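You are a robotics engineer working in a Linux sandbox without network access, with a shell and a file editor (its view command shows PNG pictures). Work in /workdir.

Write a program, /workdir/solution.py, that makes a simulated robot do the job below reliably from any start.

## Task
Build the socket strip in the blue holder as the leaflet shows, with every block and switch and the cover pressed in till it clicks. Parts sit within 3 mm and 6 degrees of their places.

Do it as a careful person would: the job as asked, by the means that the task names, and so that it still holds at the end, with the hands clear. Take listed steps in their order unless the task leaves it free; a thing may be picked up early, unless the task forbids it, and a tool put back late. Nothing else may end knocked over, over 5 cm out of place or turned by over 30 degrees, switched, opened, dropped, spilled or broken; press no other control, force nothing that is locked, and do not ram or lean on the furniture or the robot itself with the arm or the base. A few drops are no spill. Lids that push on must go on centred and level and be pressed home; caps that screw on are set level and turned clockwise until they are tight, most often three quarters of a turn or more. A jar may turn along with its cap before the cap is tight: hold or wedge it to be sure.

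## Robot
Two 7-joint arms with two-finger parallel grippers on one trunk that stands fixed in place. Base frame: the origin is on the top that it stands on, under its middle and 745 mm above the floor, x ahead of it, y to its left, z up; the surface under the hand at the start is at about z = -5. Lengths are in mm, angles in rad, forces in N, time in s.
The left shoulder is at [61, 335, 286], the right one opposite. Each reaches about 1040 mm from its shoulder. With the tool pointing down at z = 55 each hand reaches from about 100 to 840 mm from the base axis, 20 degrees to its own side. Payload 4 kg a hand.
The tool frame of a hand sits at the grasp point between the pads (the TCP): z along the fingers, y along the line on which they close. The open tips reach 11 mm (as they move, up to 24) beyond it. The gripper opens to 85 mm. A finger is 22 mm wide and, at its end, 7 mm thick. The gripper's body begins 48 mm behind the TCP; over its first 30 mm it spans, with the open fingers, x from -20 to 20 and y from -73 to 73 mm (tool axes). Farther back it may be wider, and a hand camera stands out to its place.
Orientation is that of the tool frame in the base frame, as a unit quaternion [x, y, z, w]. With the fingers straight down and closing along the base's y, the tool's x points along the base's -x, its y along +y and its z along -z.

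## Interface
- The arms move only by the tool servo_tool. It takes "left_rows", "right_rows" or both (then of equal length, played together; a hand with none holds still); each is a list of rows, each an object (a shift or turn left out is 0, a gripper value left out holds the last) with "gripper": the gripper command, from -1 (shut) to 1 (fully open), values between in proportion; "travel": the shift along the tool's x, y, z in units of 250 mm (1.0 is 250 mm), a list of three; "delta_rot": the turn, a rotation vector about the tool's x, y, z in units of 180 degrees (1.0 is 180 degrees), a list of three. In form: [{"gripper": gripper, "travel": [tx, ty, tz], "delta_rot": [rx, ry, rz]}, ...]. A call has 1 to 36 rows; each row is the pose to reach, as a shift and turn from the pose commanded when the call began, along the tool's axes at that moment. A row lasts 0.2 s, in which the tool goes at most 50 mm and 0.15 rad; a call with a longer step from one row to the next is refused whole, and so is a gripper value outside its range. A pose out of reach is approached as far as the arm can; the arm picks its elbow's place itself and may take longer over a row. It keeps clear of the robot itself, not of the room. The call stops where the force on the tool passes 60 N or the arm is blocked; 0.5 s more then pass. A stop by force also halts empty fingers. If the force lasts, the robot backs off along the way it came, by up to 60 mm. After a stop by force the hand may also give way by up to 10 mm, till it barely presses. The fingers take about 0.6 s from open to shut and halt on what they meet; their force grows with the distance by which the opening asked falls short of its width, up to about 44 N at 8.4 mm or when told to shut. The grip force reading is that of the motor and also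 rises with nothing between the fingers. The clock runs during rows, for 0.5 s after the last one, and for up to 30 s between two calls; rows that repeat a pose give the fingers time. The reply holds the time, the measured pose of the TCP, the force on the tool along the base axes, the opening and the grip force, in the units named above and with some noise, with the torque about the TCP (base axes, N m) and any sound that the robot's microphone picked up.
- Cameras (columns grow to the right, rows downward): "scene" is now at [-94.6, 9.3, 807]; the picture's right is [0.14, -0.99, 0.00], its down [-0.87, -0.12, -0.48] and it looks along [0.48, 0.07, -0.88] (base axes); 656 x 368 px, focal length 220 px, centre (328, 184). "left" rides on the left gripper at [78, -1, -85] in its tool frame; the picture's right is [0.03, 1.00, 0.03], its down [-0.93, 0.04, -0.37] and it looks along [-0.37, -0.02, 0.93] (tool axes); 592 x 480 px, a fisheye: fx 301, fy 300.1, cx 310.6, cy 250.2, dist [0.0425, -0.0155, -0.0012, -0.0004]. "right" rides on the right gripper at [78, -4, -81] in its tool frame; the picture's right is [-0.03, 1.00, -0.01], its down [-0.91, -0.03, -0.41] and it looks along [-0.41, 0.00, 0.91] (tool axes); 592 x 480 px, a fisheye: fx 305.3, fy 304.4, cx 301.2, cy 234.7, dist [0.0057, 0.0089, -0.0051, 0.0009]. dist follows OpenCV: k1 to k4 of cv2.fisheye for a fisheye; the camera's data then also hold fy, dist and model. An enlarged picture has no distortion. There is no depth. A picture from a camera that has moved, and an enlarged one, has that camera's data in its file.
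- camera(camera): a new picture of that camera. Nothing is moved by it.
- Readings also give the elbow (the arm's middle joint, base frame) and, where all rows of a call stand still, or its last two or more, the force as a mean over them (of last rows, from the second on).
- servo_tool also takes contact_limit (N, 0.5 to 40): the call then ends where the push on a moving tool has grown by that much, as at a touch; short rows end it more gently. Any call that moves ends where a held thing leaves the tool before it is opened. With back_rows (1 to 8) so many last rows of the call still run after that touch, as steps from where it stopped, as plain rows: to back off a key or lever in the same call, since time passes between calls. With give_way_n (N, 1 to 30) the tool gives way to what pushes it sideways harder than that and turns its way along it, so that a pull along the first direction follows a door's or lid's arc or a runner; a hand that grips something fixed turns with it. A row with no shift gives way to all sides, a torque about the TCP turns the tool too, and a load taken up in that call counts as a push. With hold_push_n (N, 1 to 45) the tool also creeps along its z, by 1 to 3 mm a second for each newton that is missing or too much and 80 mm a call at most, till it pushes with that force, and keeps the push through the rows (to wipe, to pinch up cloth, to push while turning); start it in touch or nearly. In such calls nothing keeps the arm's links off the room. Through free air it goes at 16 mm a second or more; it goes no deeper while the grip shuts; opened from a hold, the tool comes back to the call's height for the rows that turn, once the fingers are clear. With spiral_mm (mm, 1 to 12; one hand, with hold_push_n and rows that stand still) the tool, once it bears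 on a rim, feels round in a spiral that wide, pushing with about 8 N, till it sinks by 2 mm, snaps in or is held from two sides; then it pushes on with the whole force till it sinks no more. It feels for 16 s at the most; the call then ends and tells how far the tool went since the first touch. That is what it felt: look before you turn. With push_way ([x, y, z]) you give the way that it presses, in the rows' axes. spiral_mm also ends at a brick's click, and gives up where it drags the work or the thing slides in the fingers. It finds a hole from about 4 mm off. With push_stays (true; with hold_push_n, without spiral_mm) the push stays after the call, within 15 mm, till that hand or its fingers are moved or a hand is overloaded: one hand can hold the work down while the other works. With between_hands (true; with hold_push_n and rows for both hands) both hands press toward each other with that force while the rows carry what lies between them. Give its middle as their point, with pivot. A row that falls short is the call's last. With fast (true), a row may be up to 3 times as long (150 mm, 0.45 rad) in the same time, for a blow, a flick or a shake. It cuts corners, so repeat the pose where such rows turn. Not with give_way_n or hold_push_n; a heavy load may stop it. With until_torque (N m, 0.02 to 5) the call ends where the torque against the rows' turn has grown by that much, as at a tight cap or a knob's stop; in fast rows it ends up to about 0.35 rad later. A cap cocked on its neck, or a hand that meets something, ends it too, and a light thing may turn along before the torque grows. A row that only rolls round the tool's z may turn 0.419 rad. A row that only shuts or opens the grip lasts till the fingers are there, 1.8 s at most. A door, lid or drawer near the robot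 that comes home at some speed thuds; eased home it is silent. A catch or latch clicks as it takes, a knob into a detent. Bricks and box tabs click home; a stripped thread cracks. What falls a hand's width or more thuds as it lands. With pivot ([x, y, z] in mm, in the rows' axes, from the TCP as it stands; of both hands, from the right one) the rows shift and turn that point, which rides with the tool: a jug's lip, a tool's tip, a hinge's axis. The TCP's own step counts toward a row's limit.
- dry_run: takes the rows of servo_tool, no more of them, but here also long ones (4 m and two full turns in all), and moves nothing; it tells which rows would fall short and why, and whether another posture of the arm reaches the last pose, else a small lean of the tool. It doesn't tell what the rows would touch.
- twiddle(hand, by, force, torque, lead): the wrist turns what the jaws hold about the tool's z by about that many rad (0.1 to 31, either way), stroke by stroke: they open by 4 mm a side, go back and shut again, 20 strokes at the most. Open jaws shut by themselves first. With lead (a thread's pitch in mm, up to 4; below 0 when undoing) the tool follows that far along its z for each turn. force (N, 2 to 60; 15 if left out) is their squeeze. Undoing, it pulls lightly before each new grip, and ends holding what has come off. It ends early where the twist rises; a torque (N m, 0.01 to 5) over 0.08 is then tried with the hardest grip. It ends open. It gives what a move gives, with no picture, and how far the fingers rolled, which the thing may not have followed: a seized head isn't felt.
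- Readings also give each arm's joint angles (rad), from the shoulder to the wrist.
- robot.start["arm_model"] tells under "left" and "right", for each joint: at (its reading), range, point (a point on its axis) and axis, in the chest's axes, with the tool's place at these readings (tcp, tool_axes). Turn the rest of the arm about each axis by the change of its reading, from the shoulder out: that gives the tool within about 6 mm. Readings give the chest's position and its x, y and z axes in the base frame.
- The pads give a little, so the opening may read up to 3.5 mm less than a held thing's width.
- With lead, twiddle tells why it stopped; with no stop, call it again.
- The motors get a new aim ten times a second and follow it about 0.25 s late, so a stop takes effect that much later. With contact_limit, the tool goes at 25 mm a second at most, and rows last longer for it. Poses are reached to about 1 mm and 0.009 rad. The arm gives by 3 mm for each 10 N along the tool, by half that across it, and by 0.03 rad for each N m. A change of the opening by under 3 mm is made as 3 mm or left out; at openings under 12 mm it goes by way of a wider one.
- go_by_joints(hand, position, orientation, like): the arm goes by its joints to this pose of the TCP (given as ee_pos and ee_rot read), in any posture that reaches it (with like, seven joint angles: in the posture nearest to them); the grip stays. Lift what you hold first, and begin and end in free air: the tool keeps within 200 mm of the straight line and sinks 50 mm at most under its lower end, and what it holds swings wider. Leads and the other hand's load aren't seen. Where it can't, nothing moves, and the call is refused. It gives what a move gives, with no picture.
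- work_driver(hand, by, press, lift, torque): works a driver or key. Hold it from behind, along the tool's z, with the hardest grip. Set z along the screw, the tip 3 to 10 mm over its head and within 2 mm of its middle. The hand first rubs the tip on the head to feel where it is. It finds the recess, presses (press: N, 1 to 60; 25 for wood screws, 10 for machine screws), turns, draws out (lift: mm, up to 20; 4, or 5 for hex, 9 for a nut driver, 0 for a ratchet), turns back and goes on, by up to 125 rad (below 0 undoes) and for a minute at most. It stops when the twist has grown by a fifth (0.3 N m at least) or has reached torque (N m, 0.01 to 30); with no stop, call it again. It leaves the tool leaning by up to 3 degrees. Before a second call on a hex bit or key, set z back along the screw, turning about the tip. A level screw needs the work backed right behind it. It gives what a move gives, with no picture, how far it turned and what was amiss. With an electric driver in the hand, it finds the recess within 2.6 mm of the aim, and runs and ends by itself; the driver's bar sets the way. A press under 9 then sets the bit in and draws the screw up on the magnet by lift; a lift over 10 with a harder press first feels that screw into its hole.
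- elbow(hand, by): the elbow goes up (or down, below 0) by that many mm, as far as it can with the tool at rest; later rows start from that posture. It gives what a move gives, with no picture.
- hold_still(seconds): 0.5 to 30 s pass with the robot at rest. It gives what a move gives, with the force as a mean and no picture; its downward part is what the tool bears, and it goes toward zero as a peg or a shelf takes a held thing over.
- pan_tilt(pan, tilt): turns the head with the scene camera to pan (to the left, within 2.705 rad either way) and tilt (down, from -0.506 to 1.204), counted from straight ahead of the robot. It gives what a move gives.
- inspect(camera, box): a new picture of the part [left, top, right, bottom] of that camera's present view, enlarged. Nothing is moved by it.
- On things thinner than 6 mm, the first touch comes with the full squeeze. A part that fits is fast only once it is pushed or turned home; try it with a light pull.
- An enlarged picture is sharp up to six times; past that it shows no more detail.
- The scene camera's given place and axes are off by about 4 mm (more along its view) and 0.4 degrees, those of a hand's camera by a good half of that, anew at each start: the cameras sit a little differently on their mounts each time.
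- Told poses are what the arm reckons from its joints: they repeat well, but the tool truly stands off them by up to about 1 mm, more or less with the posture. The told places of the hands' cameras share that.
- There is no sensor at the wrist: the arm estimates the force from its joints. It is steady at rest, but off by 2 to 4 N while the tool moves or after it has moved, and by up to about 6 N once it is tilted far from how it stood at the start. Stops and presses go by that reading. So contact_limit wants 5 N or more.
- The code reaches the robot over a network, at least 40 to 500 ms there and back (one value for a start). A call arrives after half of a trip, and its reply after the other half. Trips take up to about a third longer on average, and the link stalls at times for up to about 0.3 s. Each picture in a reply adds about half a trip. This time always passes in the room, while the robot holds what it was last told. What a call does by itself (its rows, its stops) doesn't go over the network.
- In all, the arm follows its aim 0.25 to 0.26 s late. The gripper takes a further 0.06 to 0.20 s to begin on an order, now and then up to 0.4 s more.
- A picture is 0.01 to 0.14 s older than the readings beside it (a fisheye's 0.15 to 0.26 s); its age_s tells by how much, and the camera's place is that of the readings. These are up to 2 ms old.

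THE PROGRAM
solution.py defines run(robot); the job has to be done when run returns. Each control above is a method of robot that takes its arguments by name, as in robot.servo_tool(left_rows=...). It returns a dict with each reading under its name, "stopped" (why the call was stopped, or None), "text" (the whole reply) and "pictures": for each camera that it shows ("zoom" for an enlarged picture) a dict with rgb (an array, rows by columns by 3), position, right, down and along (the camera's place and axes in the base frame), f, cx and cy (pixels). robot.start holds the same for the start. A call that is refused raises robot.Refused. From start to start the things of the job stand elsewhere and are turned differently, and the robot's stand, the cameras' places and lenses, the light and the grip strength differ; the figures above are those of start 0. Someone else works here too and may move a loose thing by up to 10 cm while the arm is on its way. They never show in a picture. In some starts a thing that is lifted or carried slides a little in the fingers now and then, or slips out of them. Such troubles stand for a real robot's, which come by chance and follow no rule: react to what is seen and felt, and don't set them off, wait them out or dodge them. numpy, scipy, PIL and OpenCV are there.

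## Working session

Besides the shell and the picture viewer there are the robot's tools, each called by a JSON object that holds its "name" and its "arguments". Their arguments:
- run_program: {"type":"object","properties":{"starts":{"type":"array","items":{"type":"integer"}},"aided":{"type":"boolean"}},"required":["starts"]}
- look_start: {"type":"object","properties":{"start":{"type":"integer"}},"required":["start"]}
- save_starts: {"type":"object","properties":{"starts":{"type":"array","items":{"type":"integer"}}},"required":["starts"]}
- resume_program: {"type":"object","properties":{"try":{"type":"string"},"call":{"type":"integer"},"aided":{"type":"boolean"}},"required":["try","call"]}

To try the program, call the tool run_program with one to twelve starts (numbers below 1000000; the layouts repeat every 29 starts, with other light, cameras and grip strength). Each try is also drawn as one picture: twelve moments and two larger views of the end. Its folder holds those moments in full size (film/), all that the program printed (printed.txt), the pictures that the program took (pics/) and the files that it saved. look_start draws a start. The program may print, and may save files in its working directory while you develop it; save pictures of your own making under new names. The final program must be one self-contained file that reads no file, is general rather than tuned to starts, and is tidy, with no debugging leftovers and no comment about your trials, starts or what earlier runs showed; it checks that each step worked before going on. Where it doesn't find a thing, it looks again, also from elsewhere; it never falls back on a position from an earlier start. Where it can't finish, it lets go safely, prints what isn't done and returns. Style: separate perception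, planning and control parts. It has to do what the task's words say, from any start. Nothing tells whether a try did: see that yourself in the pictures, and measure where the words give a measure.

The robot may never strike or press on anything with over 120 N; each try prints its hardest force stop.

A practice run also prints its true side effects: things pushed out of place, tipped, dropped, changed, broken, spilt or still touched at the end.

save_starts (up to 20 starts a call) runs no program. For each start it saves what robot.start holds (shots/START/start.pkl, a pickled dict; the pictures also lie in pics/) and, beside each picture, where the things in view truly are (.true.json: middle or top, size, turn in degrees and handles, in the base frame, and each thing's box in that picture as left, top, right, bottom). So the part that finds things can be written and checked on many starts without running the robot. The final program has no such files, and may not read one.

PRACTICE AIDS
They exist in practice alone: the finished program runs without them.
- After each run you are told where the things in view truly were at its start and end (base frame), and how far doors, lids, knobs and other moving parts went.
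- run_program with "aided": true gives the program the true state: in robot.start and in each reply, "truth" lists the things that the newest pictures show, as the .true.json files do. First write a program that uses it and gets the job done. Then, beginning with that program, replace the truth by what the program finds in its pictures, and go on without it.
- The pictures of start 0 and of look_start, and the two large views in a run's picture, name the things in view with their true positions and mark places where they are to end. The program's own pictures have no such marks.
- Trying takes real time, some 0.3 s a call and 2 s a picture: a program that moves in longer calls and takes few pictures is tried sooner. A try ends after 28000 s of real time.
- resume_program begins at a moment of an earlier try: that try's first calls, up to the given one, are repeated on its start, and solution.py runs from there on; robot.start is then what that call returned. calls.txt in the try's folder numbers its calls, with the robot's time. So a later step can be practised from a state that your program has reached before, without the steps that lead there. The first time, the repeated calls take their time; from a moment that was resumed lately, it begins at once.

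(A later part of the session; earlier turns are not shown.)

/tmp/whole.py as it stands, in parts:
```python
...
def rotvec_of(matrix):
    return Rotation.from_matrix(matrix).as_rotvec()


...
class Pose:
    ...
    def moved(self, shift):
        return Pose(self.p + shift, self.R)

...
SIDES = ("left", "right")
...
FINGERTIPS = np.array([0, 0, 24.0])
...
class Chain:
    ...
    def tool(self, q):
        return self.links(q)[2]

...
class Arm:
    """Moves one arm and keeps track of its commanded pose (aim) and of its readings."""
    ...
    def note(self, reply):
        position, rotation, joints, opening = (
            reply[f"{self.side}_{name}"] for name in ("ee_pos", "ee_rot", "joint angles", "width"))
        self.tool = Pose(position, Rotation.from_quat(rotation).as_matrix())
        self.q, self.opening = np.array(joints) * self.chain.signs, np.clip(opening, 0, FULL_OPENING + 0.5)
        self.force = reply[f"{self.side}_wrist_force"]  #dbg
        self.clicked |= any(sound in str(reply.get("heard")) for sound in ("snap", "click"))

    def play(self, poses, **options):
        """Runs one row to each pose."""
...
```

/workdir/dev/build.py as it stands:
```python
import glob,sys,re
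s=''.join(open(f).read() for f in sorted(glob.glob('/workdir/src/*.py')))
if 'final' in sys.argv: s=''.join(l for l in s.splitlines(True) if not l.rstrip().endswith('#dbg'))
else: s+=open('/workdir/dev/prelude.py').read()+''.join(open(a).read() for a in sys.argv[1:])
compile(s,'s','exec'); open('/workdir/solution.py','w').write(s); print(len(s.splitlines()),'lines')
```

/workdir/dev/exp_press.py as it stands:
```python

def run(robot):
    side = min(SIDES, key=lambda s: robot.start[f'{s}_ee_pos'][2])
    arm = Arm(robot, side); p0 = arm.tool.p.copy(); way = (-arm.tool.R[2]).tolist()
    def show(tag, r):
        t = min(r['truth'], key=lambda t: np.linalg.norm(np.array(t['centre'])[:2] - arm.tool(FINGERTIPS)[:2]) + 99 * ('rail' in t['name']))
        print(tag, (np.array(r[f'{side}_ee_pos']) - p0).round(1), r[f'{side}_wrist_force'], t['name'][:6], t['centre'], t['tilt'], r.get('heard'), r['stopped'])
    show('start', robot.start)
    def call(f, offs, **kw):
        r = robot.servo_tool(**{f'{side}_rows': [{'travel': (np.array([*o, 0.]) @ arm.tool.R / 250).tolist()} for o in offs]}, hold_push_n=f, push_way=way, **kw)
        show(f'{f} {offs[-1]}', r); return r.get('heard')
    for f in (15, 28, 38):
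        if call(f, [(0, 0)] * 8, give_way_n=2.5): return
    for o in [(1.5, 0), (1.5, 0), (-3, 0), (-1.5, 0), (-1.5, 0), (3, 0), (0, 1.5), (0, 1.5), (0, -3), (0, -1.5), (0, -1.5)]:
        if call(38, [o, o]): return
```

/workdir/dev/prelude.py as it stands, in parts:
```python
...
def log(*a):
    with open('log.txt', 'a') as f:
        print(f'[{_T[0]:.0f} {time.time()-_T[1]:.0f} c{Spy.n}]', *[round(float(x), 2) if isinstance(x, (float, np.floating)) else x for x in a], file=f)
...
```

```bash
cd /workdir && sed -i "s/show('start', robot.camera(camera=side))/show('start', robot.start)/" dev/exp_press.py && python dev/build.py dev/exp_press.py && grep -n "c29[0-9]\]\|c30[0-9]\]\|c31[0-9]\]" runs/022_start7/log.txt | cut -c1-170
```

```text
2081 lines
109:[456 452 c290] -- fuse
110:[456 452 c290] press left 14.0 [ -0.   -10.64  18.73]
111:[474 462 c298] push 15 [252.5 304.6  68.3] [-0.1, -0.4, 12.5] False 0.85
112:[476 465 c299] push 28 [253.6 304.5  66.7] [0.0, 0.3, 25.6] False 1.3
113:[478 467 c300] push 38 [253.5 304.6  66.3] [-0.6, 0.9, 37.8] False 2.07
114:[480 470 c301] push 45 [253.2 304.6  65.8] [-2.0, -1.9, 43.9] False 3.11
115:[482 472 c302] push 52 [253.2 304.5  65.5] [-2.2, 0.6, 49.7] False 3.21
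116:[483 474 c303] proud 2.25 from [249.95 304.82  63.25]
117:[484 474 c304] press left 14.0 [ -0.   -10.64  18.73]
118:[494 481 c312] push 15 [249.7 304.5  67.1] [-1.6, 0.6, 16.6] False 0.83
119:[496 484 c313] push 28 [249.8 304.6  67. ] [-2.1, 0.7, 26.5] False 0.89
120:[499 486 c314] push 38 [250.  304.6  66.7] [-3.1, 0.8, 38.7] False 0.99
121:[501 489 c315] push 45 [250.1 304.5  66.6] [-2.1, 1.0, 44.4] False 1.2
122:[502 491 c316] push 52 [250.4 304.2  66.5] [-2.6, 1.2, 50.9] False 1.32
123:[504 493 c317] proud 3.25 from [249.95 304.82  63.25]
124:[505 493 c318] press left 14.0 [ -0.   -10.64  18.73]
```

{"name": "resume_program", "arguments": {"try": "022_start7", "call": 297, "aided": true}}

```text
start 7: the program ran to its end; ended at 489 s after 15 calls; force stops 0; side effects: ps fuse1 is still touched; picture: runs/024_start7/film.png
truly, at the start (base frame, mm): brass contact rail middle [318.0, 167.0, 11.0], turned -93.0 degrees; brass contact rail middle [350.0, 166.0, 11.0], turned -93.0 degrees; mains connector middle [442.0, -109.0, 8.0], turned -178.0 degrees; fuse carrier middle [473.0, 9.0, 4.0], turned 73.0 degrees; overload breaker middle [167.0, -31.0, 6.0], turned 22.0 degrees; pilot lamp middle [494.0, 133.0, 4.0], turned -92.0 degrees; red rocker switch middle [229.0, -252.0, 5.0], turned -122.0 degrees; outlet block middle [378.0, 372.0, 14.0], turned -108.0 degrees; yellow rocker switch middle [265.0, -79.0, 5.0], turned -18.0 degrees; outlet block middle [357.0, -174.0, 14.0], turned 105.0 degrees; green rocker switch middle [315.0, -66.0, 5.0], turned -56.0 degrees; outlet block middle [48.0, -152.0, 14.0], turned -109.0 degrees; blue rocker switch middle [147.0, -114.0, 5.0], turned 129.0 degrees; outlet block middle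 [349.0, -249.0, 14.0], turned -69.0 degrees; charger block middle [58.0, -244.0, 7.0], turned -69.0 degrees; socket strip cover middle [402.0, 152.0, 14.0], turned -91.0 degrees
truly, at the end (base frame, mm): brass contact rail middle [226.0, 171.0, 15.0], turned -93.0 degrees; brass contact rail middle [268.0, 170.0, 15.0], turned -93.0 degrees; mains connector middle [255.0, 325.0, 21.0], turned 87.0 degrees; fuse carrier middle [255.0, 304.0, 23.0], turned -93.0 degrees; overload breaker middle [167.0, -31.0, 6.0], turned 22.0 degrees; pilot lamp middle [494.0, 133.0, 4.0], turned -92.0 degrees; red rocker switch middle [229.0, -252.0, 5.0], turned -122.0 degrees; outlet block middle [378.0, 372.0, 14.0], turned -108.0 degrees; yellow rocker switch middle [265.0, -79.0, 5.0], turned -18.0 degrees; outlet block middle [357.0, -174.0, 14.0], turned 105.0 degrees; green rocker switch middle [315.0, -66.0, 5.0], turned -56.0 degrees; outlet block middle [48.0, -152.0, 14.0], turned -109.0 degrees; blue rocker switch middle [147.0, -114.0, 5.0], turned 129.0 degrees; outlet block middle [349.0, -249.0, 14.0], turned -69.0 degrees; charger block middle [58.0, -244.0, 7.0], turned -69.0 degrees; socket strip cover middle [402.0, 152.0, 14.0], turned -91.0 degrees
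start [0. 0. 0.] [-0.1, 0.2, 1.0] fuse c [254.0, 305.0, 30.0] 0 None None
15 (0, 0) [ 2.4  0.  -7.9] [-0.4, 1.1, 13.4] fuse c [256.0, 305.0, 28.0] 4 None None
28 (0, 0) [ 3.7  0.  -9.6] [0.2, 1.6, 28.4] fuse c [256.0, 305.0, 26.0] 8 None None
38 (0, 0) [  3.3  -0.1 -10.5] [-0.2, 1.1, 37.4] fuse c [256.0, 305.0, 26.0] 8 None None
38 (1.5, 0) [  3.5  -0.2 -10.6] [-3.1, 0.9, 37.6] fuse c [256.0, 305.0, 25.0] 9 None None
38 (1.5, 0) [  3.5  -0.3 -10.7] [-4.5, 0.5, 37.6] fuse c [256.0, 305.0, 25.0] 9 None None
38 (-3, 0) [  3.4  -0.2 -10.7] [-1.0, -1.2, 37.2] fuse c [256.0, 305.0, 25.0] 9 None None
38 (-1.5, 0) [  3.3  -0.2 -10.7] [0.2, -1.4, 37.0] fuse c [256.0, 305.0, 25.0] 9 None None
38 (-1.5, 0) [  3.   -0.1 -10.8] [2.4, -0.9, 37.1] fuse c [256.0, 305.0, 25.0] 9 None None
38 (3, 0) [  3.1  -0.3 -10.8] [0.0, 1.6, 37.6] fuse c [256.0, 305.0, 25.0] 9 None None
38 (0, 1.5) [  3.1   0.1 -10.8] [-0.7, -3.6, 37.6] fuse c [256.0, 305.0, 25.0] 9 None None
38 (0, 1.5) [  3.    1.1 -11. ] [-0.4, -4.4, 36.3] fuse c [256.0, 306.0, 25.0] 9 None None
38 (0, -3) [  3.    0.7 -11.1] [0.2, 3.9, 37.3] fuse c [256.0, 305.0, 25.0] 9 None None
38 (0, -1.5) [  1.4  -1.2 -13.1] [-0.9, 0.9, 32.4] fuse c [255.0, 304.0, 23.0] 6 None None
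38 (0, -1.5) [  1.4  -1.4 -13.2] [-1.5, 4.6, 37.5] fuse c [255.0, 304.0, 23.0] 6 None None
```

```bash
cd /workdir && grep -n "c2[78][0-9]\]" runs/022_start7/log.txt | cut -c1-200; cat > dev/exp_press.py <<'E'

def run(robot):
    side = min(SIDES, key=lambda s: robot.start[f'{s}_ee_pos'][2])
    arm = Arm(robot, side); p0 = arm.tool.p.copy(); way = (-arm.tool.R[2]).tolist(); t0 = arm.tool
    def show(tag, r):
        arm.note(r)
        t = min(r['truth'], key=lambda t: np.linalg.norm(np.array(t['centre'])[:2] - t0(FINGERTIPS)[:2]) + 99 * ('rail' in t['name']))
        print(tag, (arm.tool(FINGERTIPS) - t0(FINGERTIPS)).round(1), np.degrees(rotvec_of(arm.tool.R @ t0.R.T)).round(1), r[f'{side}_wrist_force'], t['name'][:6], t['centre'], t['tilt'], r.get('heard'), r['stopped'])
    show('start', robot.start)
    def call(f, offs, **kw):
        r = robot.servo_tool(**{f'{side}_rows': [{'travel': (np.array([*o, 0.]) @ t0.R / 250).tolist()} for o in offs]}, hold_push_n=f, push_way=way, **kw)
        show(f'{f} {offs[-1]}', r); return r.get('heard')
    for f in (8, 15, 22, 30, 38, 45):
        if call(f, [(0, 0)] * 6): return
E
python dev/build.py dev/exp_press.py
```

```text
98:[424 424 c270] keep k021confirm
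99:[424 424 c270] faces [(1.21, 0.77, 0), (0.76, 0.76, 180), (0.4, 0.48, 90)]
100:[424 424 c270] confirm fuse 1 0.83 [-0.09  0.19 -0.  ] 0.45 True at [559.91 322.19  13.83]
101:[430 427 c274] grip 26.25 26.1
102:[438 434 c276] REFUSED go_by_joints it found no way there; nothing moved
103:[438 434 c276] refusal left [ 0.11  0.26 -0.    2.5  -1.58  0.15  1.31] [-0.78  0.35  0.    2.41 -2.64 -0.78  0.41] [401.6 317.2 116.5] [253.38 287.46 114.28]
104:[444 440 c280] keep k022hold
105:[444 440 c280] hold [(0.88, [-0.0, -0.1, -0.3], 0.0), (0.79, [0.2, -0.1, -0.7], -0.0)]
106:[445 442 c282] keep k023base
107:[445 442 c282] base 1 0.47 [ 0.74 -0.13 -0.  ] -92.76 at [248.32 170.67  15.05]
108:[453 450 c288] insert 11.07 4.07 [-0.77 -0.18  7.07]
2080 lines
```

{"name": "resume_program", "arguments": {"try": "022_start7", "call": 297, "aided": true}}

```text
start 7: the program ran to its end; ended at 482 s after 7 calls; force stops 0; side effects: ps fuse1 is still touched; picture: runs/025_start7/film.png
truly, at the start (base frame, mm): brass contact rail middle [318.0, 167.0, 11.0], turned -93.0 degrees; brass contact rail middle [350.0, 166.0, 11.0], turned -93.0 degrees; mains connector middle [442.0, -109.0, 8.0], turned -178.0 degrees; fuse carrier middle [473.0, 9.0, 4.0], turned 73.0 degrees; overload breaker middle [167.0, -31.0, 6.0], turned 22.0 degrees; pilot lamp middle [494.0, 133.0, 4.0], turned -92.0 degrees; red rocker switch middle [229.0, -252.0, 5.0], turned -122.0 degrees; outlet block middle [378.0, 372.0, 14.0], turned -108.0 degrees; yellow rocker switch middle [265.0, -79.0, 5.0], turned -18.0 degrees; outlet block middle [357.0, -174.0, 14.0], turned 105.0 degrees; green rocker switch middle [315.0, -66.0, 5.0], turned -56.0 degrees; outlet block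 middle [48.0, -152.0, 14.0], turned -109.0 degrees; blue rocker switch middle [147.0, -114.0, 5.0], turned 129.0 degrees; outlet block middle [349.0, -249.0, 14.0], turned -69.0 degrees; charger block middle [58.0, -244.0, 7.0], turned -69.0 degrees; socket strip cover middle [402.0, 152.0, 14.0], turned -91.0 degrees
truly, at the end (base frame, mm): brass contact rail middle [226.0, 171.0, 15.0], turned -93.0 degrees; brass contact rail middle [268.0, 170.0, 15.0], turned -93.0 degrees; mains connector middle [255.0, 325.0, 21.0], turned 87.0 degrees; fuse carrier middle [256.0, 305.0, 25.0], turned -93.0 degrees; overload breaker middle [167.0, -31.0, 6.0], turned 22.0 degrees; pilot lamp middle [494.0, 133.0, 4.0], turned -92.0 degrees; red rocker switch middle [229.0, -252.0, 5.0], turned -122.0 degrees; outlet block middle [378.0, 372.0, 14.0], turned -108.0 degrees; yellow rocker switch middle [265.0, -79.0, 5.0], turned -18.0 degrees; outlet block middle [357.0, -174.0, 14.0], turned 105.0 degrees; green rocker switch middle [315.0, -66.0, 5.0], turned -56.0 degrees; outlet block middle [48.0, -152.0, 14.0], turned -109.0 degrees; blue rocker switch middle [147.0, -114.0, 5.0], turned 129.0 degrees; outlet block middle [349.0, -249.0, 14.0], turned -69.0 degrees; charger block middle [58.0, -244.0, 7.0], turned -69.0 degrees; socket strip cover middle [402.0, 152.0, 14.0], turned -91.0 degrees
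start [0. 0. 0.] [0. 0. 0.] [-0.1, 0.2, 1.0] fuse c [254.0, 305.0, 30.0] 0 None None
8 (0, 0) [ 0.2  0.3 -6.1] [0. 0. 0.] [-0.9, 0.4, 7.2] fuse c [254.0, 305.0, 29.0] 1 None None
15 (0, 0) [ 1.9 -0.  -7.6] [-0.  -0.5  0. ] [0.9, 0.6, 13.3] fuse c [255.0, 305.0, 28.0] 3 None None
22 (0, 0) [ 3.6  0.3 -9.3] [-0.  -0.6  0. ] [0.6, 1.3, 22.1] fuse c [256.0, 305.0, 26.0] 6 None None
30 (0, 0) [  3.8   0.1 -10. ] [-0.  -0.8 -0.1] [1.0, 1.7, 31.2] fuse c [256.0, 305.0, 26.0] 7 None None
38 (0, 0) [  3.7   0.1 -10.6] [-0.  -0.9 -0.1] [0.4, 1.6, 39.3] fuse c [256.0, 305.0, 25.0] 8 None None
45 (0, 0) [  3.7  -0.  -11. ] [-0.  -1.  -0.1] [0.0, 1.4, 45.8] fuse c [256.0, 305.0, 25.0] 8 None None
```

```bash
cd /workdir && cat dev/presses.py; for s in 8 9; do grep -h "insert\|\] push\|\] press \|proud\|route" runs/022_start$s/log.txt | awk '/route/{r=$5" "$6} /insert/{printf "\n%s | %s %s -> %s | ", r, $5,$6,$NF} /\] press /{printf " %s %s:", $5,$6} /\] push/{printf " %s", $5} /proud/{printf " proud %s", $5}'; done
```

```text
import re,glob,sys,numpy as np
from collections import defaultdict
G=defaultdict(list)
for f in sorted(glob.glob(f'/workdir/runs/{sys.argv[1]}_*/log.txt')):
    P=[]; part='base'
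    for l in open(f):
        w=l.split('] ',1)[1] if '] ' in l else l
        if w.startswith('-- '): part=w.split()[-1]
        if w.startswith('press '): side=w.split()[1][0]+str(round(float(w.split()[2]))); P=[]; ev=''
        if w.startswith('EVENT') and 'stopped' in w: ev='!'
        m=re.match(r'push (\d+) \[(.*?)\] \[.*?\] (\w+)',w)
        if m: P.append((int(m[1]),float(m[2].split()[2]),m[3]=='True'))
        m=re.match(r'proud (\S+) from \[(.*?)\]',w)
        if m:
            z=float(m[2].split()[2]); G[part if 'part' in dir() else 'base'].append(f.split('start')[1].split('/')[0]+side+':'+'/'.join(f"{p[1]-z:.1f}{'*'*p[2]}" for p in P)+(ev and ev+m[1]))
for k,v in G.items(): print(k,' '.join(v))
 right 0.0: 10 proud -0.87
rail 43.76 | 11.19 1.19 -> 0.82] |  right 0.0: 10 proud -0.21
rail 41.63 | 11.19 1.19 -> 1.12] |  left 14.0: 10 proud 0.05
mains 50.15 | 11.19 4.19 -> 7.11] |  left 14.0: 15 28 proud 0.08
fuse 67.74 | 11.19 4.19 -> ] |  left 14.0: 15 28 proud 0.18
breaker 66.43 | 11.19 4.19 -> 6.63] |  left 14.0: 15 28 proud -0.48
lamp 65.58 | 11.19 6.19 -> ] |  left 14.0: 15 28 proud -0.82
outlet 61.76 | 11.19 4.19 -> 7.54] |  left 20.0: 15 28 proud 0.12
outlet 58.4 | 11.19 4.19 -> 7.65] |  left 14.0: 15 28 38 proud -0.22
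outlet 47.19 | 11.19 4.19 -> 7.29] |  left 14.0: 15 28 proud 0.08
outlet 36.75 | 11.19 4.19 -> ] |  left 0.0: 15 28 38 proud 0.03
red switch | 11.19 6.19 -> 8.08] |  left 14.0: 15 28 38 proud -0.58
yellow switch | 11.19 6.19 -> 8.45] |  left 14.0: 15 28 38 proud -0.78
green switch | 11.19 6.69 -> 7.96] |  left 14.0: 15 28 proud -0.08
blue switch | 11.19 6.19 -> 8.19] |  left 7.0: 15 28 proud -0.09
charger 38.78 | 11.19 4.19 -> 6.25] |  left 0.0: 15 28 proud 0.23
cover 71.46 | 11.19 3.19 -> 3.43] |  left 20.0: 15 28 proud 0.38 left 14.0: 10 proud -0.35
rail 55.38 | 12.12 2.12 -> 2.28] |  left 20.0: 10 proud -0.49
rail 47.6 | 12.12 2.12 -> 2.33] |  left 7.0: 10 proud -0.64
mains 62.9 | 12.12 5.12 -> 7.78] |  left 20.0: 15 28 proud -0.56
fuse 66.15 | 12.12 5.12 -> 8.63] |  left 20.0: 15 28 proud -0.06
breaker 44.04 | 12.12 5.12 -> 8.57] |  left 20.0: 15 28 proud -1.13
lamp 45.53 | 12.12 6.12 -> 8.21] |  left 20.0: 15 28 proud -0.86
outlet 58.07 | 12.12 5.12 -> ] |  left 14.0: 15 28 proud -0.2
outlet 44.18 | 12.12 5.12 -> 8.43] |  left 14.0: 15 28 38 45 proud -1.1
outlet 46.58 | 12.12 5.12 -> 8.27] |  left 0.0: 15 28 proud -0.35
outlet 38.26 | 12.12 5.12 -> 8.05] |  left 0.0: 15 28 proud -0.75
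red switch | 12.12 6.62 -> 9.38] |  left 20.0: 15 28 proud -0.93
yellow switch | 12.12 6.62 -> 8.24] |  left 14.0: 15 28 proud -0.57
green switch | 12.12 5.12 -> ] |  left 7.0: 15 28 proud -1.08
blue switch | 12.12 5.12 -> 7.63] |  left 0.0: 15 28 proud -0.62
charger 37.78 | 12.12 5.12 -> ] |  right 0.0: 15 28 proud -0.45
cover 48.84 | 12.12 4.12 -> 4.01] |  left 14.0: 15 28 proud -0.3
```

```bash
cd /workdir && python dev/presses.py 022 | cut -c1-150 | head -120
```

```text
base 1l27:0.9 10l14:-0.5 11l0:-0.5 2l20:-1.4 3l20:-2.9 4l20:2.8 6r14:-1.0 7l7:0.1 8r0:-0.9 9l14:-0.3
rail 1l27:-6.0 10l14:-0.3 10l0:-0.3 11l7:-0.3 11l0:-0.4 2l14:-9.4 3l14:5.0 3l14:4.7 3l14:4.5 4l20:-3.6 4l14:-3.8 6r14:-0.1 6r0:0.0 7l7:-0.6 7l0:-0.5 8
mains 10l0:5.6/-0.2* 11l7:5.6/3.8/-0.9* 4l14:2.3/-2.7* 6l20:6.4/4.2/0.0* 7l14:4.0/2.8/-1.2* 8l14:5.3/0.1* 9l20:4.9/-0.6*
fuse 10l0:5.0/-0.4* 11l7:4.9/-0.7* 4l14:0.8/-3.9* 6l27:5.9/1.6* 7l14:5.0/3.5/3.0/2.5/2.2 7l14:3.8/3.8/3.5/3.3/3.2 7l14:3.7/3.5/3.2/3.0/3.0 7r0:6.6/4.9
breaker 10l0:5.3/-0.1* 11l7:4.8/-0.4* 4l14:1.3/-3.8* 6l27:5.9/1.0* 7l14:4.5/-1.0* 8l14:2.6/-0.5* 9l20:4.3/-1.1*
lamp 10l0:5.4/-0.1* 11l7:1.6/-1.3* 4l14:4.4/3.4/2.1/1.6/1.4 6l27:0.5/0.2/-0.0/-0.0/-0.1 7l14:4.8/-1.4* 8l14:5.5/-0.8* 9l20:3.5/-0.9*
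outlet 10l0:5.8/0.5* 10l7:4.8/-0.6* 10l7:6.5/3.7/-0.7* 10l7:4.8/0.9* 11l7:5.0/-0.0* 11l0:5.4/0.2* 11l0:5.2/0.1* 11l0:5.5/4.1/-0.3* 4l14:2.6/-3.5* 4l14
switch 10l0:5.2/-0.6* 10l7:5.1/-0.6* 10l7:5.6/-0.1* 10l7:4.6/-0.4* 11l7:4.1/-0.9* 11l0:4.2/-0.4* 11l0:4.6/-0.3* 11r0:5.1/-0.6* 4l14:1.2/-3.8* 4l14:3.0
charger 10l7:4.2/-0.3* 11r0:3.9/-0.3* 6l7:3.1/-0.2* 8l0:4.8/0.2* 9r0:4.1/-0.4*
cover 10l14:1.7/0.8/0.6/-0.4*!-0.41 11l0:1.2/0.4*!0.41 6r14:1.4/0.6*!0.57 8l20:1.4/0.4*!0.38 9l14:0.6/-0.3*!-0.3
```

```bash
cd /workdir && cat > dev/drift.py <<'E'
import re,glob,sys,numpy as np
np.set_printoptions(precision=1,suppress=True,linewidth=200)
for f in sorted(glob.glob(f'/workdir/runs/{sys.argv[1]}/log.txt')):
    P=[]; part='base'; print(f.split('/')[3])
    for l in open(f):
        w=l.split('] ',1)[1] if '] ' in l else l
        if w.startswith('-- '): part=w.split()[-1]
        if w.startswith('press '): side=w.split()[1][0]+str(round(float(w.split()[2]))); P=[]; tips=np.fromstring(w.split('[')[1].split(']')[0],sep=' ')
        m=re.match(r'push (\d+) \[(.*?)\] \[(.*?)\] (\w+)',w)
        if m: P.append(np.fromstring(m[2],sep=' '))
        m=re.match(r'proud (\S+) from \[(.*?)\]',w)
        if m:
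            p=np.fromstring(m[2],sep=' '); r=p[:2]-[60,330 if side[0]=='l' else -330]; R=np.array([r,[-r[1],r[0]]])/np.linalg.norm(r)
            print(' ',part,side,'xy'[int(abs(tips[1])>5)],int(np.linalg.norm(r)),*[np.r_[R@(q-p)[:2],(q-p)[2]] for q in P[:3]])
E
python dev/drift.py '022_start[679]' | head -60
```

```text
022_start6
  base r14 x 643 [ 0.3 -0.1 -1. ]
  rail r14 y 630 [ 0.8 -0.8 -0.1]
  rail r0 x 644 [ 1.4 -0.9  0. ]
  mains l20 x 166 [0.  0.6 6.4] [-0.1  0.6  4.2] [-0.3  0.1  0. ]
  fuse l27 y 153 [ 1.  -0.7  5.9] [0.3 0.3 1.6]
  breaker l27 y 141 [-0.5  0.3  5.9] [-2.1  0.5  1. ]
  lamp l27 y 131 [0.2 0.9 0.5] [0.  0.8 0.2] [-0.   0.9 -0. ]
  outlet r7 y 689 [ 2.9 -1.1  6. ] [ 4.1 -0.4  4.8] [ 0.1  0.6 -0.5]
  outlet r0 x 630 [3.1 1.2 5.8] [0.9 0.6 0.2]
  outlet r0 x 569 [3.1 0.6 5.3] [1.4 0.1 0.2]
  outlet r0 x 511 [-0.5 -0.4  5.6] [-0.5 -0.4  0.2]
  switch l27 y 123 [-0.9  0.3  5.8] [ 0.2 -1.4 -0. ]
  switch r7 y 658 [4.5 0.  4.8] [ 5.8 -0.4  4. ] [ 6.5 -0.1  3.3]
  switch r0 x 600 [2.6 0.5 5.7] [4.6 0.8 4.7] [5.3 0.9 4.2]
  switch r7 y 598 [ 1.   0.4 -0.1] [ 1.8  0.5 -0.2] [ 1.2  1.  -0.9]
  switch r0 x 541 [ 2.7 -1.3  5.4] [ 0.9  0.9 -0.2]
  charger l7 x 232 [ 1.4 -0.4  3.1] [ 0.1  0.4 -0.2]
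  cover r14 x 644 [0.9 0.3 1.4] [ 1.1 -0.   0.6]
022_start7
  base l7 x 240 [-0.1  0.5  0.1]
  rail l7 x 224 [ 0.3  0.2 -0.6]
  rail l0 x 262 [ 0.3  0.2 -0.5]
  mains l14 y 190 [ 2.  -0.4  4. ] [2.5 0.1 2.8] [ 0.2 -0.5 -1.2]
  fuse l14 y 191 [2.6 0.1 5. ] [3.7 0.2 3.5] [3.5 0.2 3. ]
  fuse l14 y 191 [-0.2 -0.4  3.8] [-0.1 -0.2  3.8] [ 0.1 -0.2  3.5]
  fuse l14 y 191 [ 0.6 -0.1  3.7] [ 0.7 -0.1  3.5] [ 0.6 -0.2  3.2]
  fuse r0 x 664 [ 3.2 -0.5  6.6] [ 5.4 -0.3  4.9] [ 2.3 -0.8 -0.1]
  breaker l14 y 193 [ 0.5 -0.5  4.5] [ 0.5 -0.6 -1. ]
  lamp l14 y 198 [1.3 0.2 4.8] [ 0.8 -0.  -1.4]
  outlet l7 y 211 [0.5 0.  5.9] [1.7 0.2 3.1] [-0.5 -0.3 -0.9]
  outlet l0 x 250 [0.7 0.3 4.6] [ 0.2  0.1 -0.2]
  outlet l0 x 290 [-0.1  0.1  4.4] [-0.1  0.1 -0.1]
  outlet l0 x 336 [0.6 0.2 6.2] [1.3 0.7 3.3] [ 0.8  0.2 -0.6]
  switch l14 y 202 [ 1.1 -0.   4. ] [ 0.1  0.3 -1. ]
  switch l7 y 226 [1.2 0.3 3.9] [ 0.1 -0.4 -1.2]
  switch l0 x 269 [1.5 0.5 4.2] [ 0.6 -0.1 -0.6]
  switch l0 x 311 [1.6 0.8 5. ] [ 1.1  0.5 -0.5]
022_start9
  base l14 x 200 [ 0.2  0.1 -0.3]
  rail l20 x 183 [-0.1  0.7 -0.5]
  rail l7 y 216 [ 0.2  0.5 -0.6]
  mains l20 y 172 [-1.4 -0.3  4.9] [-0.9  0.3 -0.6]
  fuse l20 y 166 [-0.3 -0.2  5.5] [ 0.2 -0.1 -0.1]
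  breaker l20 y 164 [0.3 0.3 4.3] [-0.7 -0.1 -1.1]
  lamp l20 y 164 [ 0.  -0.2  3.5] [ 1.1  0.4 -0.9]
  outlet l14 y 172 [ 0.5 -0.1  5.3] [ 0.9  0.8 -0.2]
  outlet l14 x 204 [ 1.8 -0.8  5. ] [ 3.6 -1.6  3.3] [ 3.8 -1.5  2.6]
  outlet l0 x 251 [0.8 0.5 4.9] [ 0.9  0.2 -0.4]
  outlet l0 x 302 [1.4 0.  4.6] [ 1.4  0.  -0.8]
  switch l20 y 166 [ 0.2 -0.1  4.2] [-0.3  0.5 -0.9]
  switch l14 y 185 [ 0.9 -0.   4.6] [ 0.5  0.  -0.6]
  switch l7 x 222 [ 0.9 -0.1  4.6] [ 0.6 -0.  -1.1]
  switch l0 x 276 [ 0.8 -0.2  4.7] [ 0.4  0.3 -0.6]
  charger r0 x 437 [0.3 0.9 4.1] [ 0.3  0.8 -0.4]
  cover l14 x 200 [0.4 0.5 0.6] [-0.2  0.3 -0.3]
```

```bash
cd /workdir && cat > dev/exp_press.py <<'E'

def run(robot):
    side = min(SIDES, key=lambda s: robot.start[f'{s}_ee_pos'][2])
    arm = Arm(robot, side); p0 = arm.tool.p.copy(); way = (-arm.tool.R[2]).tolist(); t0 = arm.tool
    note = arm.note
    def show(r):
        note(r)
        t = min(r['truth'], key=lambda t: np.linalg.norm(np.array(t['centre'])[:2] - t0(FINGERTIPS)[:2]) + 99 * ('rail' in t['name']))
        print((arm.aim.p - p0).round(1), (arm.tool(FINGERTIPS) - t0(FINGERTIPS)).round(1), np.degrees(rotvec_of(arm.tool.R @ t0.R.T)).round(1), r[f'{side}_wrist_force'], t['name'][:6], t['centre'], t['tilt'], r.get('heard'), r['stopped'])
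    arm.note = show
    for f in (6, 10, 14, 18, 22, 26, 30, 35, 40, 45):
        arm.aim = arm.aim
        arm.play([arm.aim.moved((t0(FINGERTIPS) - arm.tool(FINGERTIPS)) * [1, 1, 0])] * 5, hold_push_n=f, push_way=way)
        if arm.clicked: break
E
python dev/build.py dev/exp_press.py
```

```text
2080 lines
```

{"name": "resume_program", "arguments": {"try": "022_start7", "call": 297, "aided": true}}

```text
start 7: the program ran to its end; ended at 484 s after 9 calls; force stops 0; side effects: ps fuse1 is still touched; picture: runs/026_start7/film.png
truly, at the start (base frame, mm): brass contact rail middle [318.0, 167.0, 11.0], turned -93.0 degrees; brass contact rail middle [350.0, 166.0, 11.0], turned -93.0 degrees; mains connector middle [442.0, -109.0, 8.0], turned -178.0 degrees; fuse carrier middle [473.0, 9.0, 4.0], turned 73.0 degrees; overload breaker middle [167.0, -31.0, 6.0], turned 22.0 degrees; pilot lamp middle [494.0, 133.0, 4.0], turned -92.0 degrees; red rocker switch middle [229.0, -252.0, 5.0], turned -122.0 degrees; outlet block middle [378.0, 372.0, 14.0], turned -108.0 degrees; yellow rocker switch middle [265.0, -79.0, 5.0], turned -18.0 degrees; outlet block middle [357.0, -174.0, 14.0], turned 105.0 degrees; green rocker switch middle [315.0, -66.0, 5.0], turned -56.0 degrees; outlet block middle [48.0, -152.0, 14.0], turned -109.0 degrees; blue rocker switch middle [147.0, -114.0, 5.0], turned 129.0 degrees; outlet block middle [349.0, -249.0, 14.0], turned -69.0 degrees; charger block middle [58.0, -244.0, 7.0], turned -69.0 degrees; socket strip cover middle [402.0, 152.0, 14.0], turned -91.0 degrees
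truly, at the end (base frame, mm): brass contact rail middle [227.0, 171.0, 15.0], turned -93.0 degrees; brass contact rail middle [268.0, 170.0, 15.0], turned -93.0 degrees; mains connector middle [255.0, 325.0, 21.0], turned 87.0 degrees; fuse carrier middle [254.0, 305.0, 21.0], turned -93.0 degrees; overload breaker middle [167.0, -31.0, 6.0], turned 22.0 degrees; pilot lamp middle [494.0, 133.0, 4.0], turned -92.0 degrees; red rocker switch middle [229.0, -252.0, 5.0], turned -122.0 degrees; outlet block middle [378.0, 372.0, 14.0], turned -108.0 degrees; yellow rocker switch middle [265.0, -79.0, 5.0], turned -18.0 degrees; outlet block middle [357.0, -174.0, 14.0], turned 105.0 degrees; green rocker switch middle [315.0, -66.0, 5.0], turned -56.0 degrees; outlet block middle [48.0, -152.0, 14.0], turned -109.0 degrees; blue rocker switch middle [147.0, -114.0, 5.0], turned 129.0 degrees; outlet block middle [349.0, -249.0, 14.0], turned -69.0 degrees; charger block middle [58.0, -244.0, 7.0], turned -69.0 degrees; socket strip cover middle [402.0, 152.0, 14.0], turned -91.0 degrees
[0. 0. 0.] [ 0.3  0.3 -5.2] [0. 0. 0.] [-0.6, 0.8, 2.9] fuse c [254.0, 305.0, 30.0] 1 None None
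[0. 0. 0.] [-0.2  0.3 -6.4] [-0.  -0.1 -0. ] [0.0, 0.7, 8.6] fuse c [254.0, 305.0, 29.0] 1 None None
[-0.3 -0.3  0. ] [ 0.8 -0.8 -7.4] [-0.  -0.2 -0. ] [0.9, 1.5, 13.2] fuse c [255.0, 304.0, 28.0] 2 None None
[-0.1 -0.6  0. ] [ 1.9 -0.3 -8.7] [-0.  -0.6  0. ] [1.1, 1.0, 16.6] fuse c [255.0, 305.0, 27.0] 3 None None
[-0.9  0.2  0. ] [ 0.8  0.5 -9.3] [-0.1 -0.7  0. ] [1.8, 0.5, 21.4] fuse c [255.0, 305.0, 26.0] 1 None None
[-2.9  0.5  0. ] [ -1.1  -0.2 -10.1] [-0.  -0.6  0. ] [-0.9, 1.6, 27.5] fuse c [254.0, 305.0, 25.0] 2 None None
[-3.7 -0.   0. ] [ -0.5  -0.3 -10.5] [-0.  -0.5  0. ] [-1.7, 1.2, 30.1] fuse c [254.0, 305.0, 25.0] 1 None None
[-2.6  0.2  0. ] [  0.1   0.2 -14.6] [-0.  -0.6  0. ] [-1.3, 1.7, 34.6] fuse c [254.0, 305.0, 21.0] 0 snap None
```

```bash
cd /workdir && ls runs | sed 's/_start.*//' | uniq -c | tr '\n' ' '; echo; for f in runs/0{1[2-9],2[0-2]}_*/log.txt; do grep -H -B1 -A1 "left the tool\|leaves the tool\|has slipped" $f | grep -v "^--" | grep -v "push\|proud" | sed 's/runs.//; s/.log.txt//' | cut -c1-190; done 2>/dev/null | grep -i "EVENT\|slipped" | head -60
```

```text
      1 002       1 003       1 004       1 005       1 006       1 007       1 008       1 009       1 010      12 011       1 012       4 013       8 014       3 015       1 016       1 017       1 018       1 019       6 020      10 022       1 023       1 024       1 025       1 026 
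015_start5:[322 317 c174] SETBACK the mains has slipped
015_start5:[474 433 c233] SETBACK the mains has slipped
015_start5:[988 810 c410] EVENT servo_tool stopped in row 8 (left hand): the held thing left the tool; the commanded pose is now the measured one None
015_start5:[989 811 c411] SETBACK the mains has slipped
015_start7:[264 280 c174] SETBACK the mains has slipped
015_start7:[385 372 c226] SETBACK the mains has slipped
020_start0:[2129 1830 c1263] EVENT servo_tool stopped in row 5 (right hand): the held thing left the tool; the commanded pose is now the measured one None
020_start0:[2157 1852 c1275] EVENT servo_tool stopped in row 4 (left hand): the held thing left the tool; the commanded pose is now the measured one None
020_start0:[2185 1872 c1288] EVENT servo_tool stopped in row 4 (left hand): the held thing left the tool; the commanded pose is now the measured one None
020_start0:[2214 1896 c1302] EVENT servo_tool stopped in row 4 (left hand): the held thing left the tool; the commanded pose is now the measured one None
020_start0:[2238 1916 c1312] EVENT servo_tool stopped in row 4 (left hand): the held thing left the tool; the commanded pose is now the measured one None
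020_start0:[2257 1933 c1325] EVENT servo_tool stopped in row 4 (left hand): the held thing left the tool; the commanded pose is now the measured one None
020_start4:[457 478 c273] EVENT servo_tool stopped in row 3 (left hand): the held thing left the tool; the commanded pose is now the measured one None
020_start4:[1594 1378 c875] EVENT servo_tool stopped in row 5 (left hand): the held thing left the tool; the commanded pose is now the measured one None
020_start4:[2009 1671 c1102] EVENT go_by_joints stopped (left hand): the held thing left the tool; the commanded pose is now the measured one None
020_start4:[2230 1803 c1198] EVENT go_by_joints stopped (left hand): the held thing left the tool; the commanded pose is now the measured one None
020_start4:[2427 1953 c1306] EVENT servo_tool stopped in row 5 (right hand): the held thing left the tool; the commanded pose is now the measured one None
020_start5:[1842 1576 c994] EVENT servo_tool stopped in row 5 (right hand): the held thing left the tool; the commanded pose is now the measured one None
022_start10:[936 833 c582] EVENT go_by_joints stopped (left hand): the held thing left the tool; the commanded pose is now the measured one None
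022_start10:[1600 1333 c992] EVENT servo_tool stopped in row 4 (left hand): the held thing left the tool; the commanded pose is now the measured one None
022_start11:[2006 1699 c1036] EVENT servo_tool stopped in row 3 (left hand): the held thing left the tool; the commanded pose is now the measured one None
022_start2:[164 210 c67] EVENT servo_tool stopped in row 4 (left hand): the held thing left the tool; the commanded pose is now the measured one None
022_start4:[414 426 c243] EVENT go_by_joints stopped (left hand): the held thing left the tool; the commanded pose is now the measured one None
022_start4:[534 496 c294] EVENT servo_tool stopped in row 5 (left hand): the held thing left the tool; the commanded pose is now the measured one None
022_start6:[2387 1988 c1208] EVENT servo_tool stopped in row 5 (right hand): the held thing left the tool; the commanded pose is now the measured one None
022_start8:[1732 1417 c995] EVENT servo_tool stopped in row 4 (left hand): the held thing left the tool; the commanded pose is now the measured one None
022_start9:[1355 1105 c721] EVENT go_by_joints stopped (left hand): the held thing left the tool; the commanded pose is now the measured one None
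022_start9:[1841 1469 c975] EVENT servo_tool stopped in row 5 (right hand): the held thing left the tool; the commanded pose is now the measured one None
022_start9-[1846 1473 c978] EVENT servo_tool stopped in row 8 (right hand): the force on the tool changed by as much as was asked; the commanded pose now lies on the row's line, as far along
022_start9:[2000 1600 c1050] EVENT servo_tool stopped in row 4 (left hand): the held thing left the tool; the commanded pose is now the measured one None
```

```bash
cd /workdir && cat dev/ctx.sh; bash dev/ctx.sh 022_start9 "c975\] EVENT" 7 12 | cut -c1-170;  bash dev/ctx.sh 022_start4 "c294\] EVENT" 5 9 | cut -c1-170; bash dev/ctx.sh 022_start7 "no free way" 4 3 2 | cut -c1-200;  bash dev/ctx.sh 022_start6 "no free way" 3 2 3 | cut -c1-200
```

```text
#!/bin/bash
# ctx.sh run pattern before after [max]
grep -vE "bench|[-]- |faces" /workdir/runs/$1/log.txt | sed -E 's/^\[[0-9]+ [0-9]+ /[/; s/; the commanded.*//; s/ +/ /g' | awk '/ keep /{k=$3; next} {print $0, k; k=""}' | grep -E -m ${5:-9} -B$3 -A$4 "$2" | cut -c1-${W:-170}
[c956] push 15 [255.4 61.5 64.3] [-1.8, -2.6, 14.2] False 1.1 
[c957] EVENT servo_tool None snap 
[c957] push 28 [255.5 61.4 59.7] [-1.9, -3.9, 27.4] True 1.19 
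[c958] proud -0.45 from [256.07 60.83 60.15] 
[c959] route cover 35.47 2 [('r', 0, 60, 0, 422, 234), ('r', 0, 60, 0, 238, 230)] 
[c967] confirm cover 3 0.91 [ 0.3 0.3 -0. ] 0.02 False at [422.7 234.8 9.95] k087confirm
[c974] grip 59.74 59.7 
[c975] EVENT servo_tool stopped in row 5 (right hand): the held thing left the tool 
[c978] EVENT servo_tool stopped in row 8 (right hand): the force on the tool changed by as much as was asked 
[c979] SETBACK the right arm fell short: stopped in row 5 (right hand): the held thing left the tool 
[c1008] route cover 48.84 2 [('l', 10, 60, 6, 441, 234), ('l', 10, 60, 6, 238, 230)] k088survey
[c1016] confirm cover 3 0.93 [ 0.03 0.36 -0. ] 0.01 False at [441.29 233.89 9.95] k089confirm
[c1020] grip 59.74 59.7 
[c1028] hold [(0.81, [-0.6, 0.1, -0.1], -0.1), (0.74, [-0.7, 0.1, -0.1], -0.1)] k090hold
[c1035] base 3 0.55 [ 0.31 1.66 -0. ] -83.89 at [238.57 231.52 11.8 ] k091base
[c1041] insert 12.12 4.12 [-0.17 0.18 4.01] 
[c1043] press left 14.0 [-11.11 0. 17.85] 
[c1048] push 15 [238.6 237.1 59.8] [-1.1, -0.1, 14.3] False 0.53 
[c1049] EVENT servo_tool None snap 
[c1049] push 28 [238. 237.2 58.9] [-2.4, 0.8, 27.8] True 1.09 
[c278] confirm fuse 1 0.86 [ 1.91 1.12 -0. ] 179.81 False at [ 182.73 -114.1 3.88] k019confirm
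[c282] confirm fuse 2 0.63 [ 0.13 0.01 -0. ] 0.26 False at [ 182.86 -114.09 3.88] k020confirm
[c282] route fuse 145.31 23 [('l', 0, 28, 0, 183, -114), ('l', 0, 28, 0, 236, -110), ('l', 40, 28, 0, 236, -110), ('l', 50, 28, 0, 128, -74), ('l', 10, 12, 6, 128, -74), 
[c286] confirm fuse 1 0.85 [-1.05 -3.02 -0. ] 0.72 True at [ 181.81 -117.11 3.88] k021confirm
[c293] grip 27.96 28.1 
[c294] EVENT servo_tool stopped in row 5 (left hand): the held thing left the tool 
[c296] SETBACK the left arm fell short: stopped in row 5 (left hand): the held thing left the tool 
[c325] route fuse 145.85 16 [('l', 0, 28, 0, 180, -117), ('l', 0, 28, 0, 56, -146), ('l', 40, 28, 0, 56, -146), ('l', 50, 28, 0, 236, -110), ('l', 10, 12, 6, 236, -110), 
[c329] confirm fuse 1 0.84 [ 0.53 -0.81 -0. ] 1.28 True at [ 180.89 -117.95 3.88] k023confirm
[c333] grip 27.96 28.1 
[c337] hold [(0.43, [-0.1, -0.1, -0.2], 0.2), (0.88, [0.0, -0.1, 2.3], -0.0)] k024hold
[c345] route fuse 105.5 6 [('l', 40, 28, 0, 56, -146), ('l', 50, 28, 0, 56, -128), ('l', 10, 12, 6, 56, -128), ('l', 10, 12, 6, 236, 412)] 
[c349] confirm fuse 1 0.87 [ 1.23 -1.46 -0. ] 0.03 True at [ 57.23 -147.46 3.88] k025confirm
[c356] grip 27.96 28.1 
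[c361] hold [(0.35, [0.2, -0.1, 0.3], -1.1), (0.86, [1.0, -0.0, 2.1], 0.2)] k026hold
[c1006] EVENT servo_tool None snap 
[c1006] push 28 [243.5 76.4 63.3] [-2.0, 3.3, 27.3] True 0.27 
[c1007] proud -0.54 from [242.45 76.95 63.84] 
[c1012] confirm charger 1 0.84 [ 0.67 -0.75 -0. ] 179.46 False at [ 58.49 -243.77 7.27] k085confirm
[c1012] SETBACK no free way for the left arm 
[c1041] SETBACK no free way for the left arm k086survey
[c1070] SETBACK no free way for the left arm k087survey
[c1099] SETBACK no free way for the left arm k088survey
[c1128] SETBACK no free way for the left arm k089survey
[c944] route cover 88.78 2 [('l', 27, 59, 11, 380, 329), ('l', 27, 59, 11, 181, 298)] 
[c952] confirm cover 3 0.88 [-0.57 -2.54 0. ] 0.07 False at [379.84 326.3 7.68] k083confirm
[c956] grip 58.52 58.0 
[c964] SETBACK no free way for the left arm 
[c994] route cover 130.54 192 [('l', 27, 59, 11, 380, 329), ('l', 27, 59, 11, 181, 298)] k084survey
[c1002] confirm cover 3 0.88 [-0.46 -2.48 0. ] 0.08 False at [379.45 326.37 7.68] k085confirm
[c1009] grip 58.52 58.4 
[c1017] SETBACK no free way for the left arm 
[c1047] route cover 149.93 365 [('l', 27, 59, 61, 380, 329), ('l', 27, 59, 61, 181, 298)] k086survey
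[c1057] confirm cover 4 0.88 [-0.37 -3.01 0. ] 0.1 False at [379.47 326.27 7.68] k087confirm
[c1064] grip 58.52 58.4 
[c1072] SETBACK no free way for the left arm 
[c1102] route cover 169.8 456 [('l', 27, 59, 11, 379, 330), ('l', 27, 59, 11, 181, 298)] k088survey
[c1110] confirm cover 3 0.87 [-0.28 -2.86 0. ] 0.05 False at [379.13 327.07 7.68] k089confirm
```

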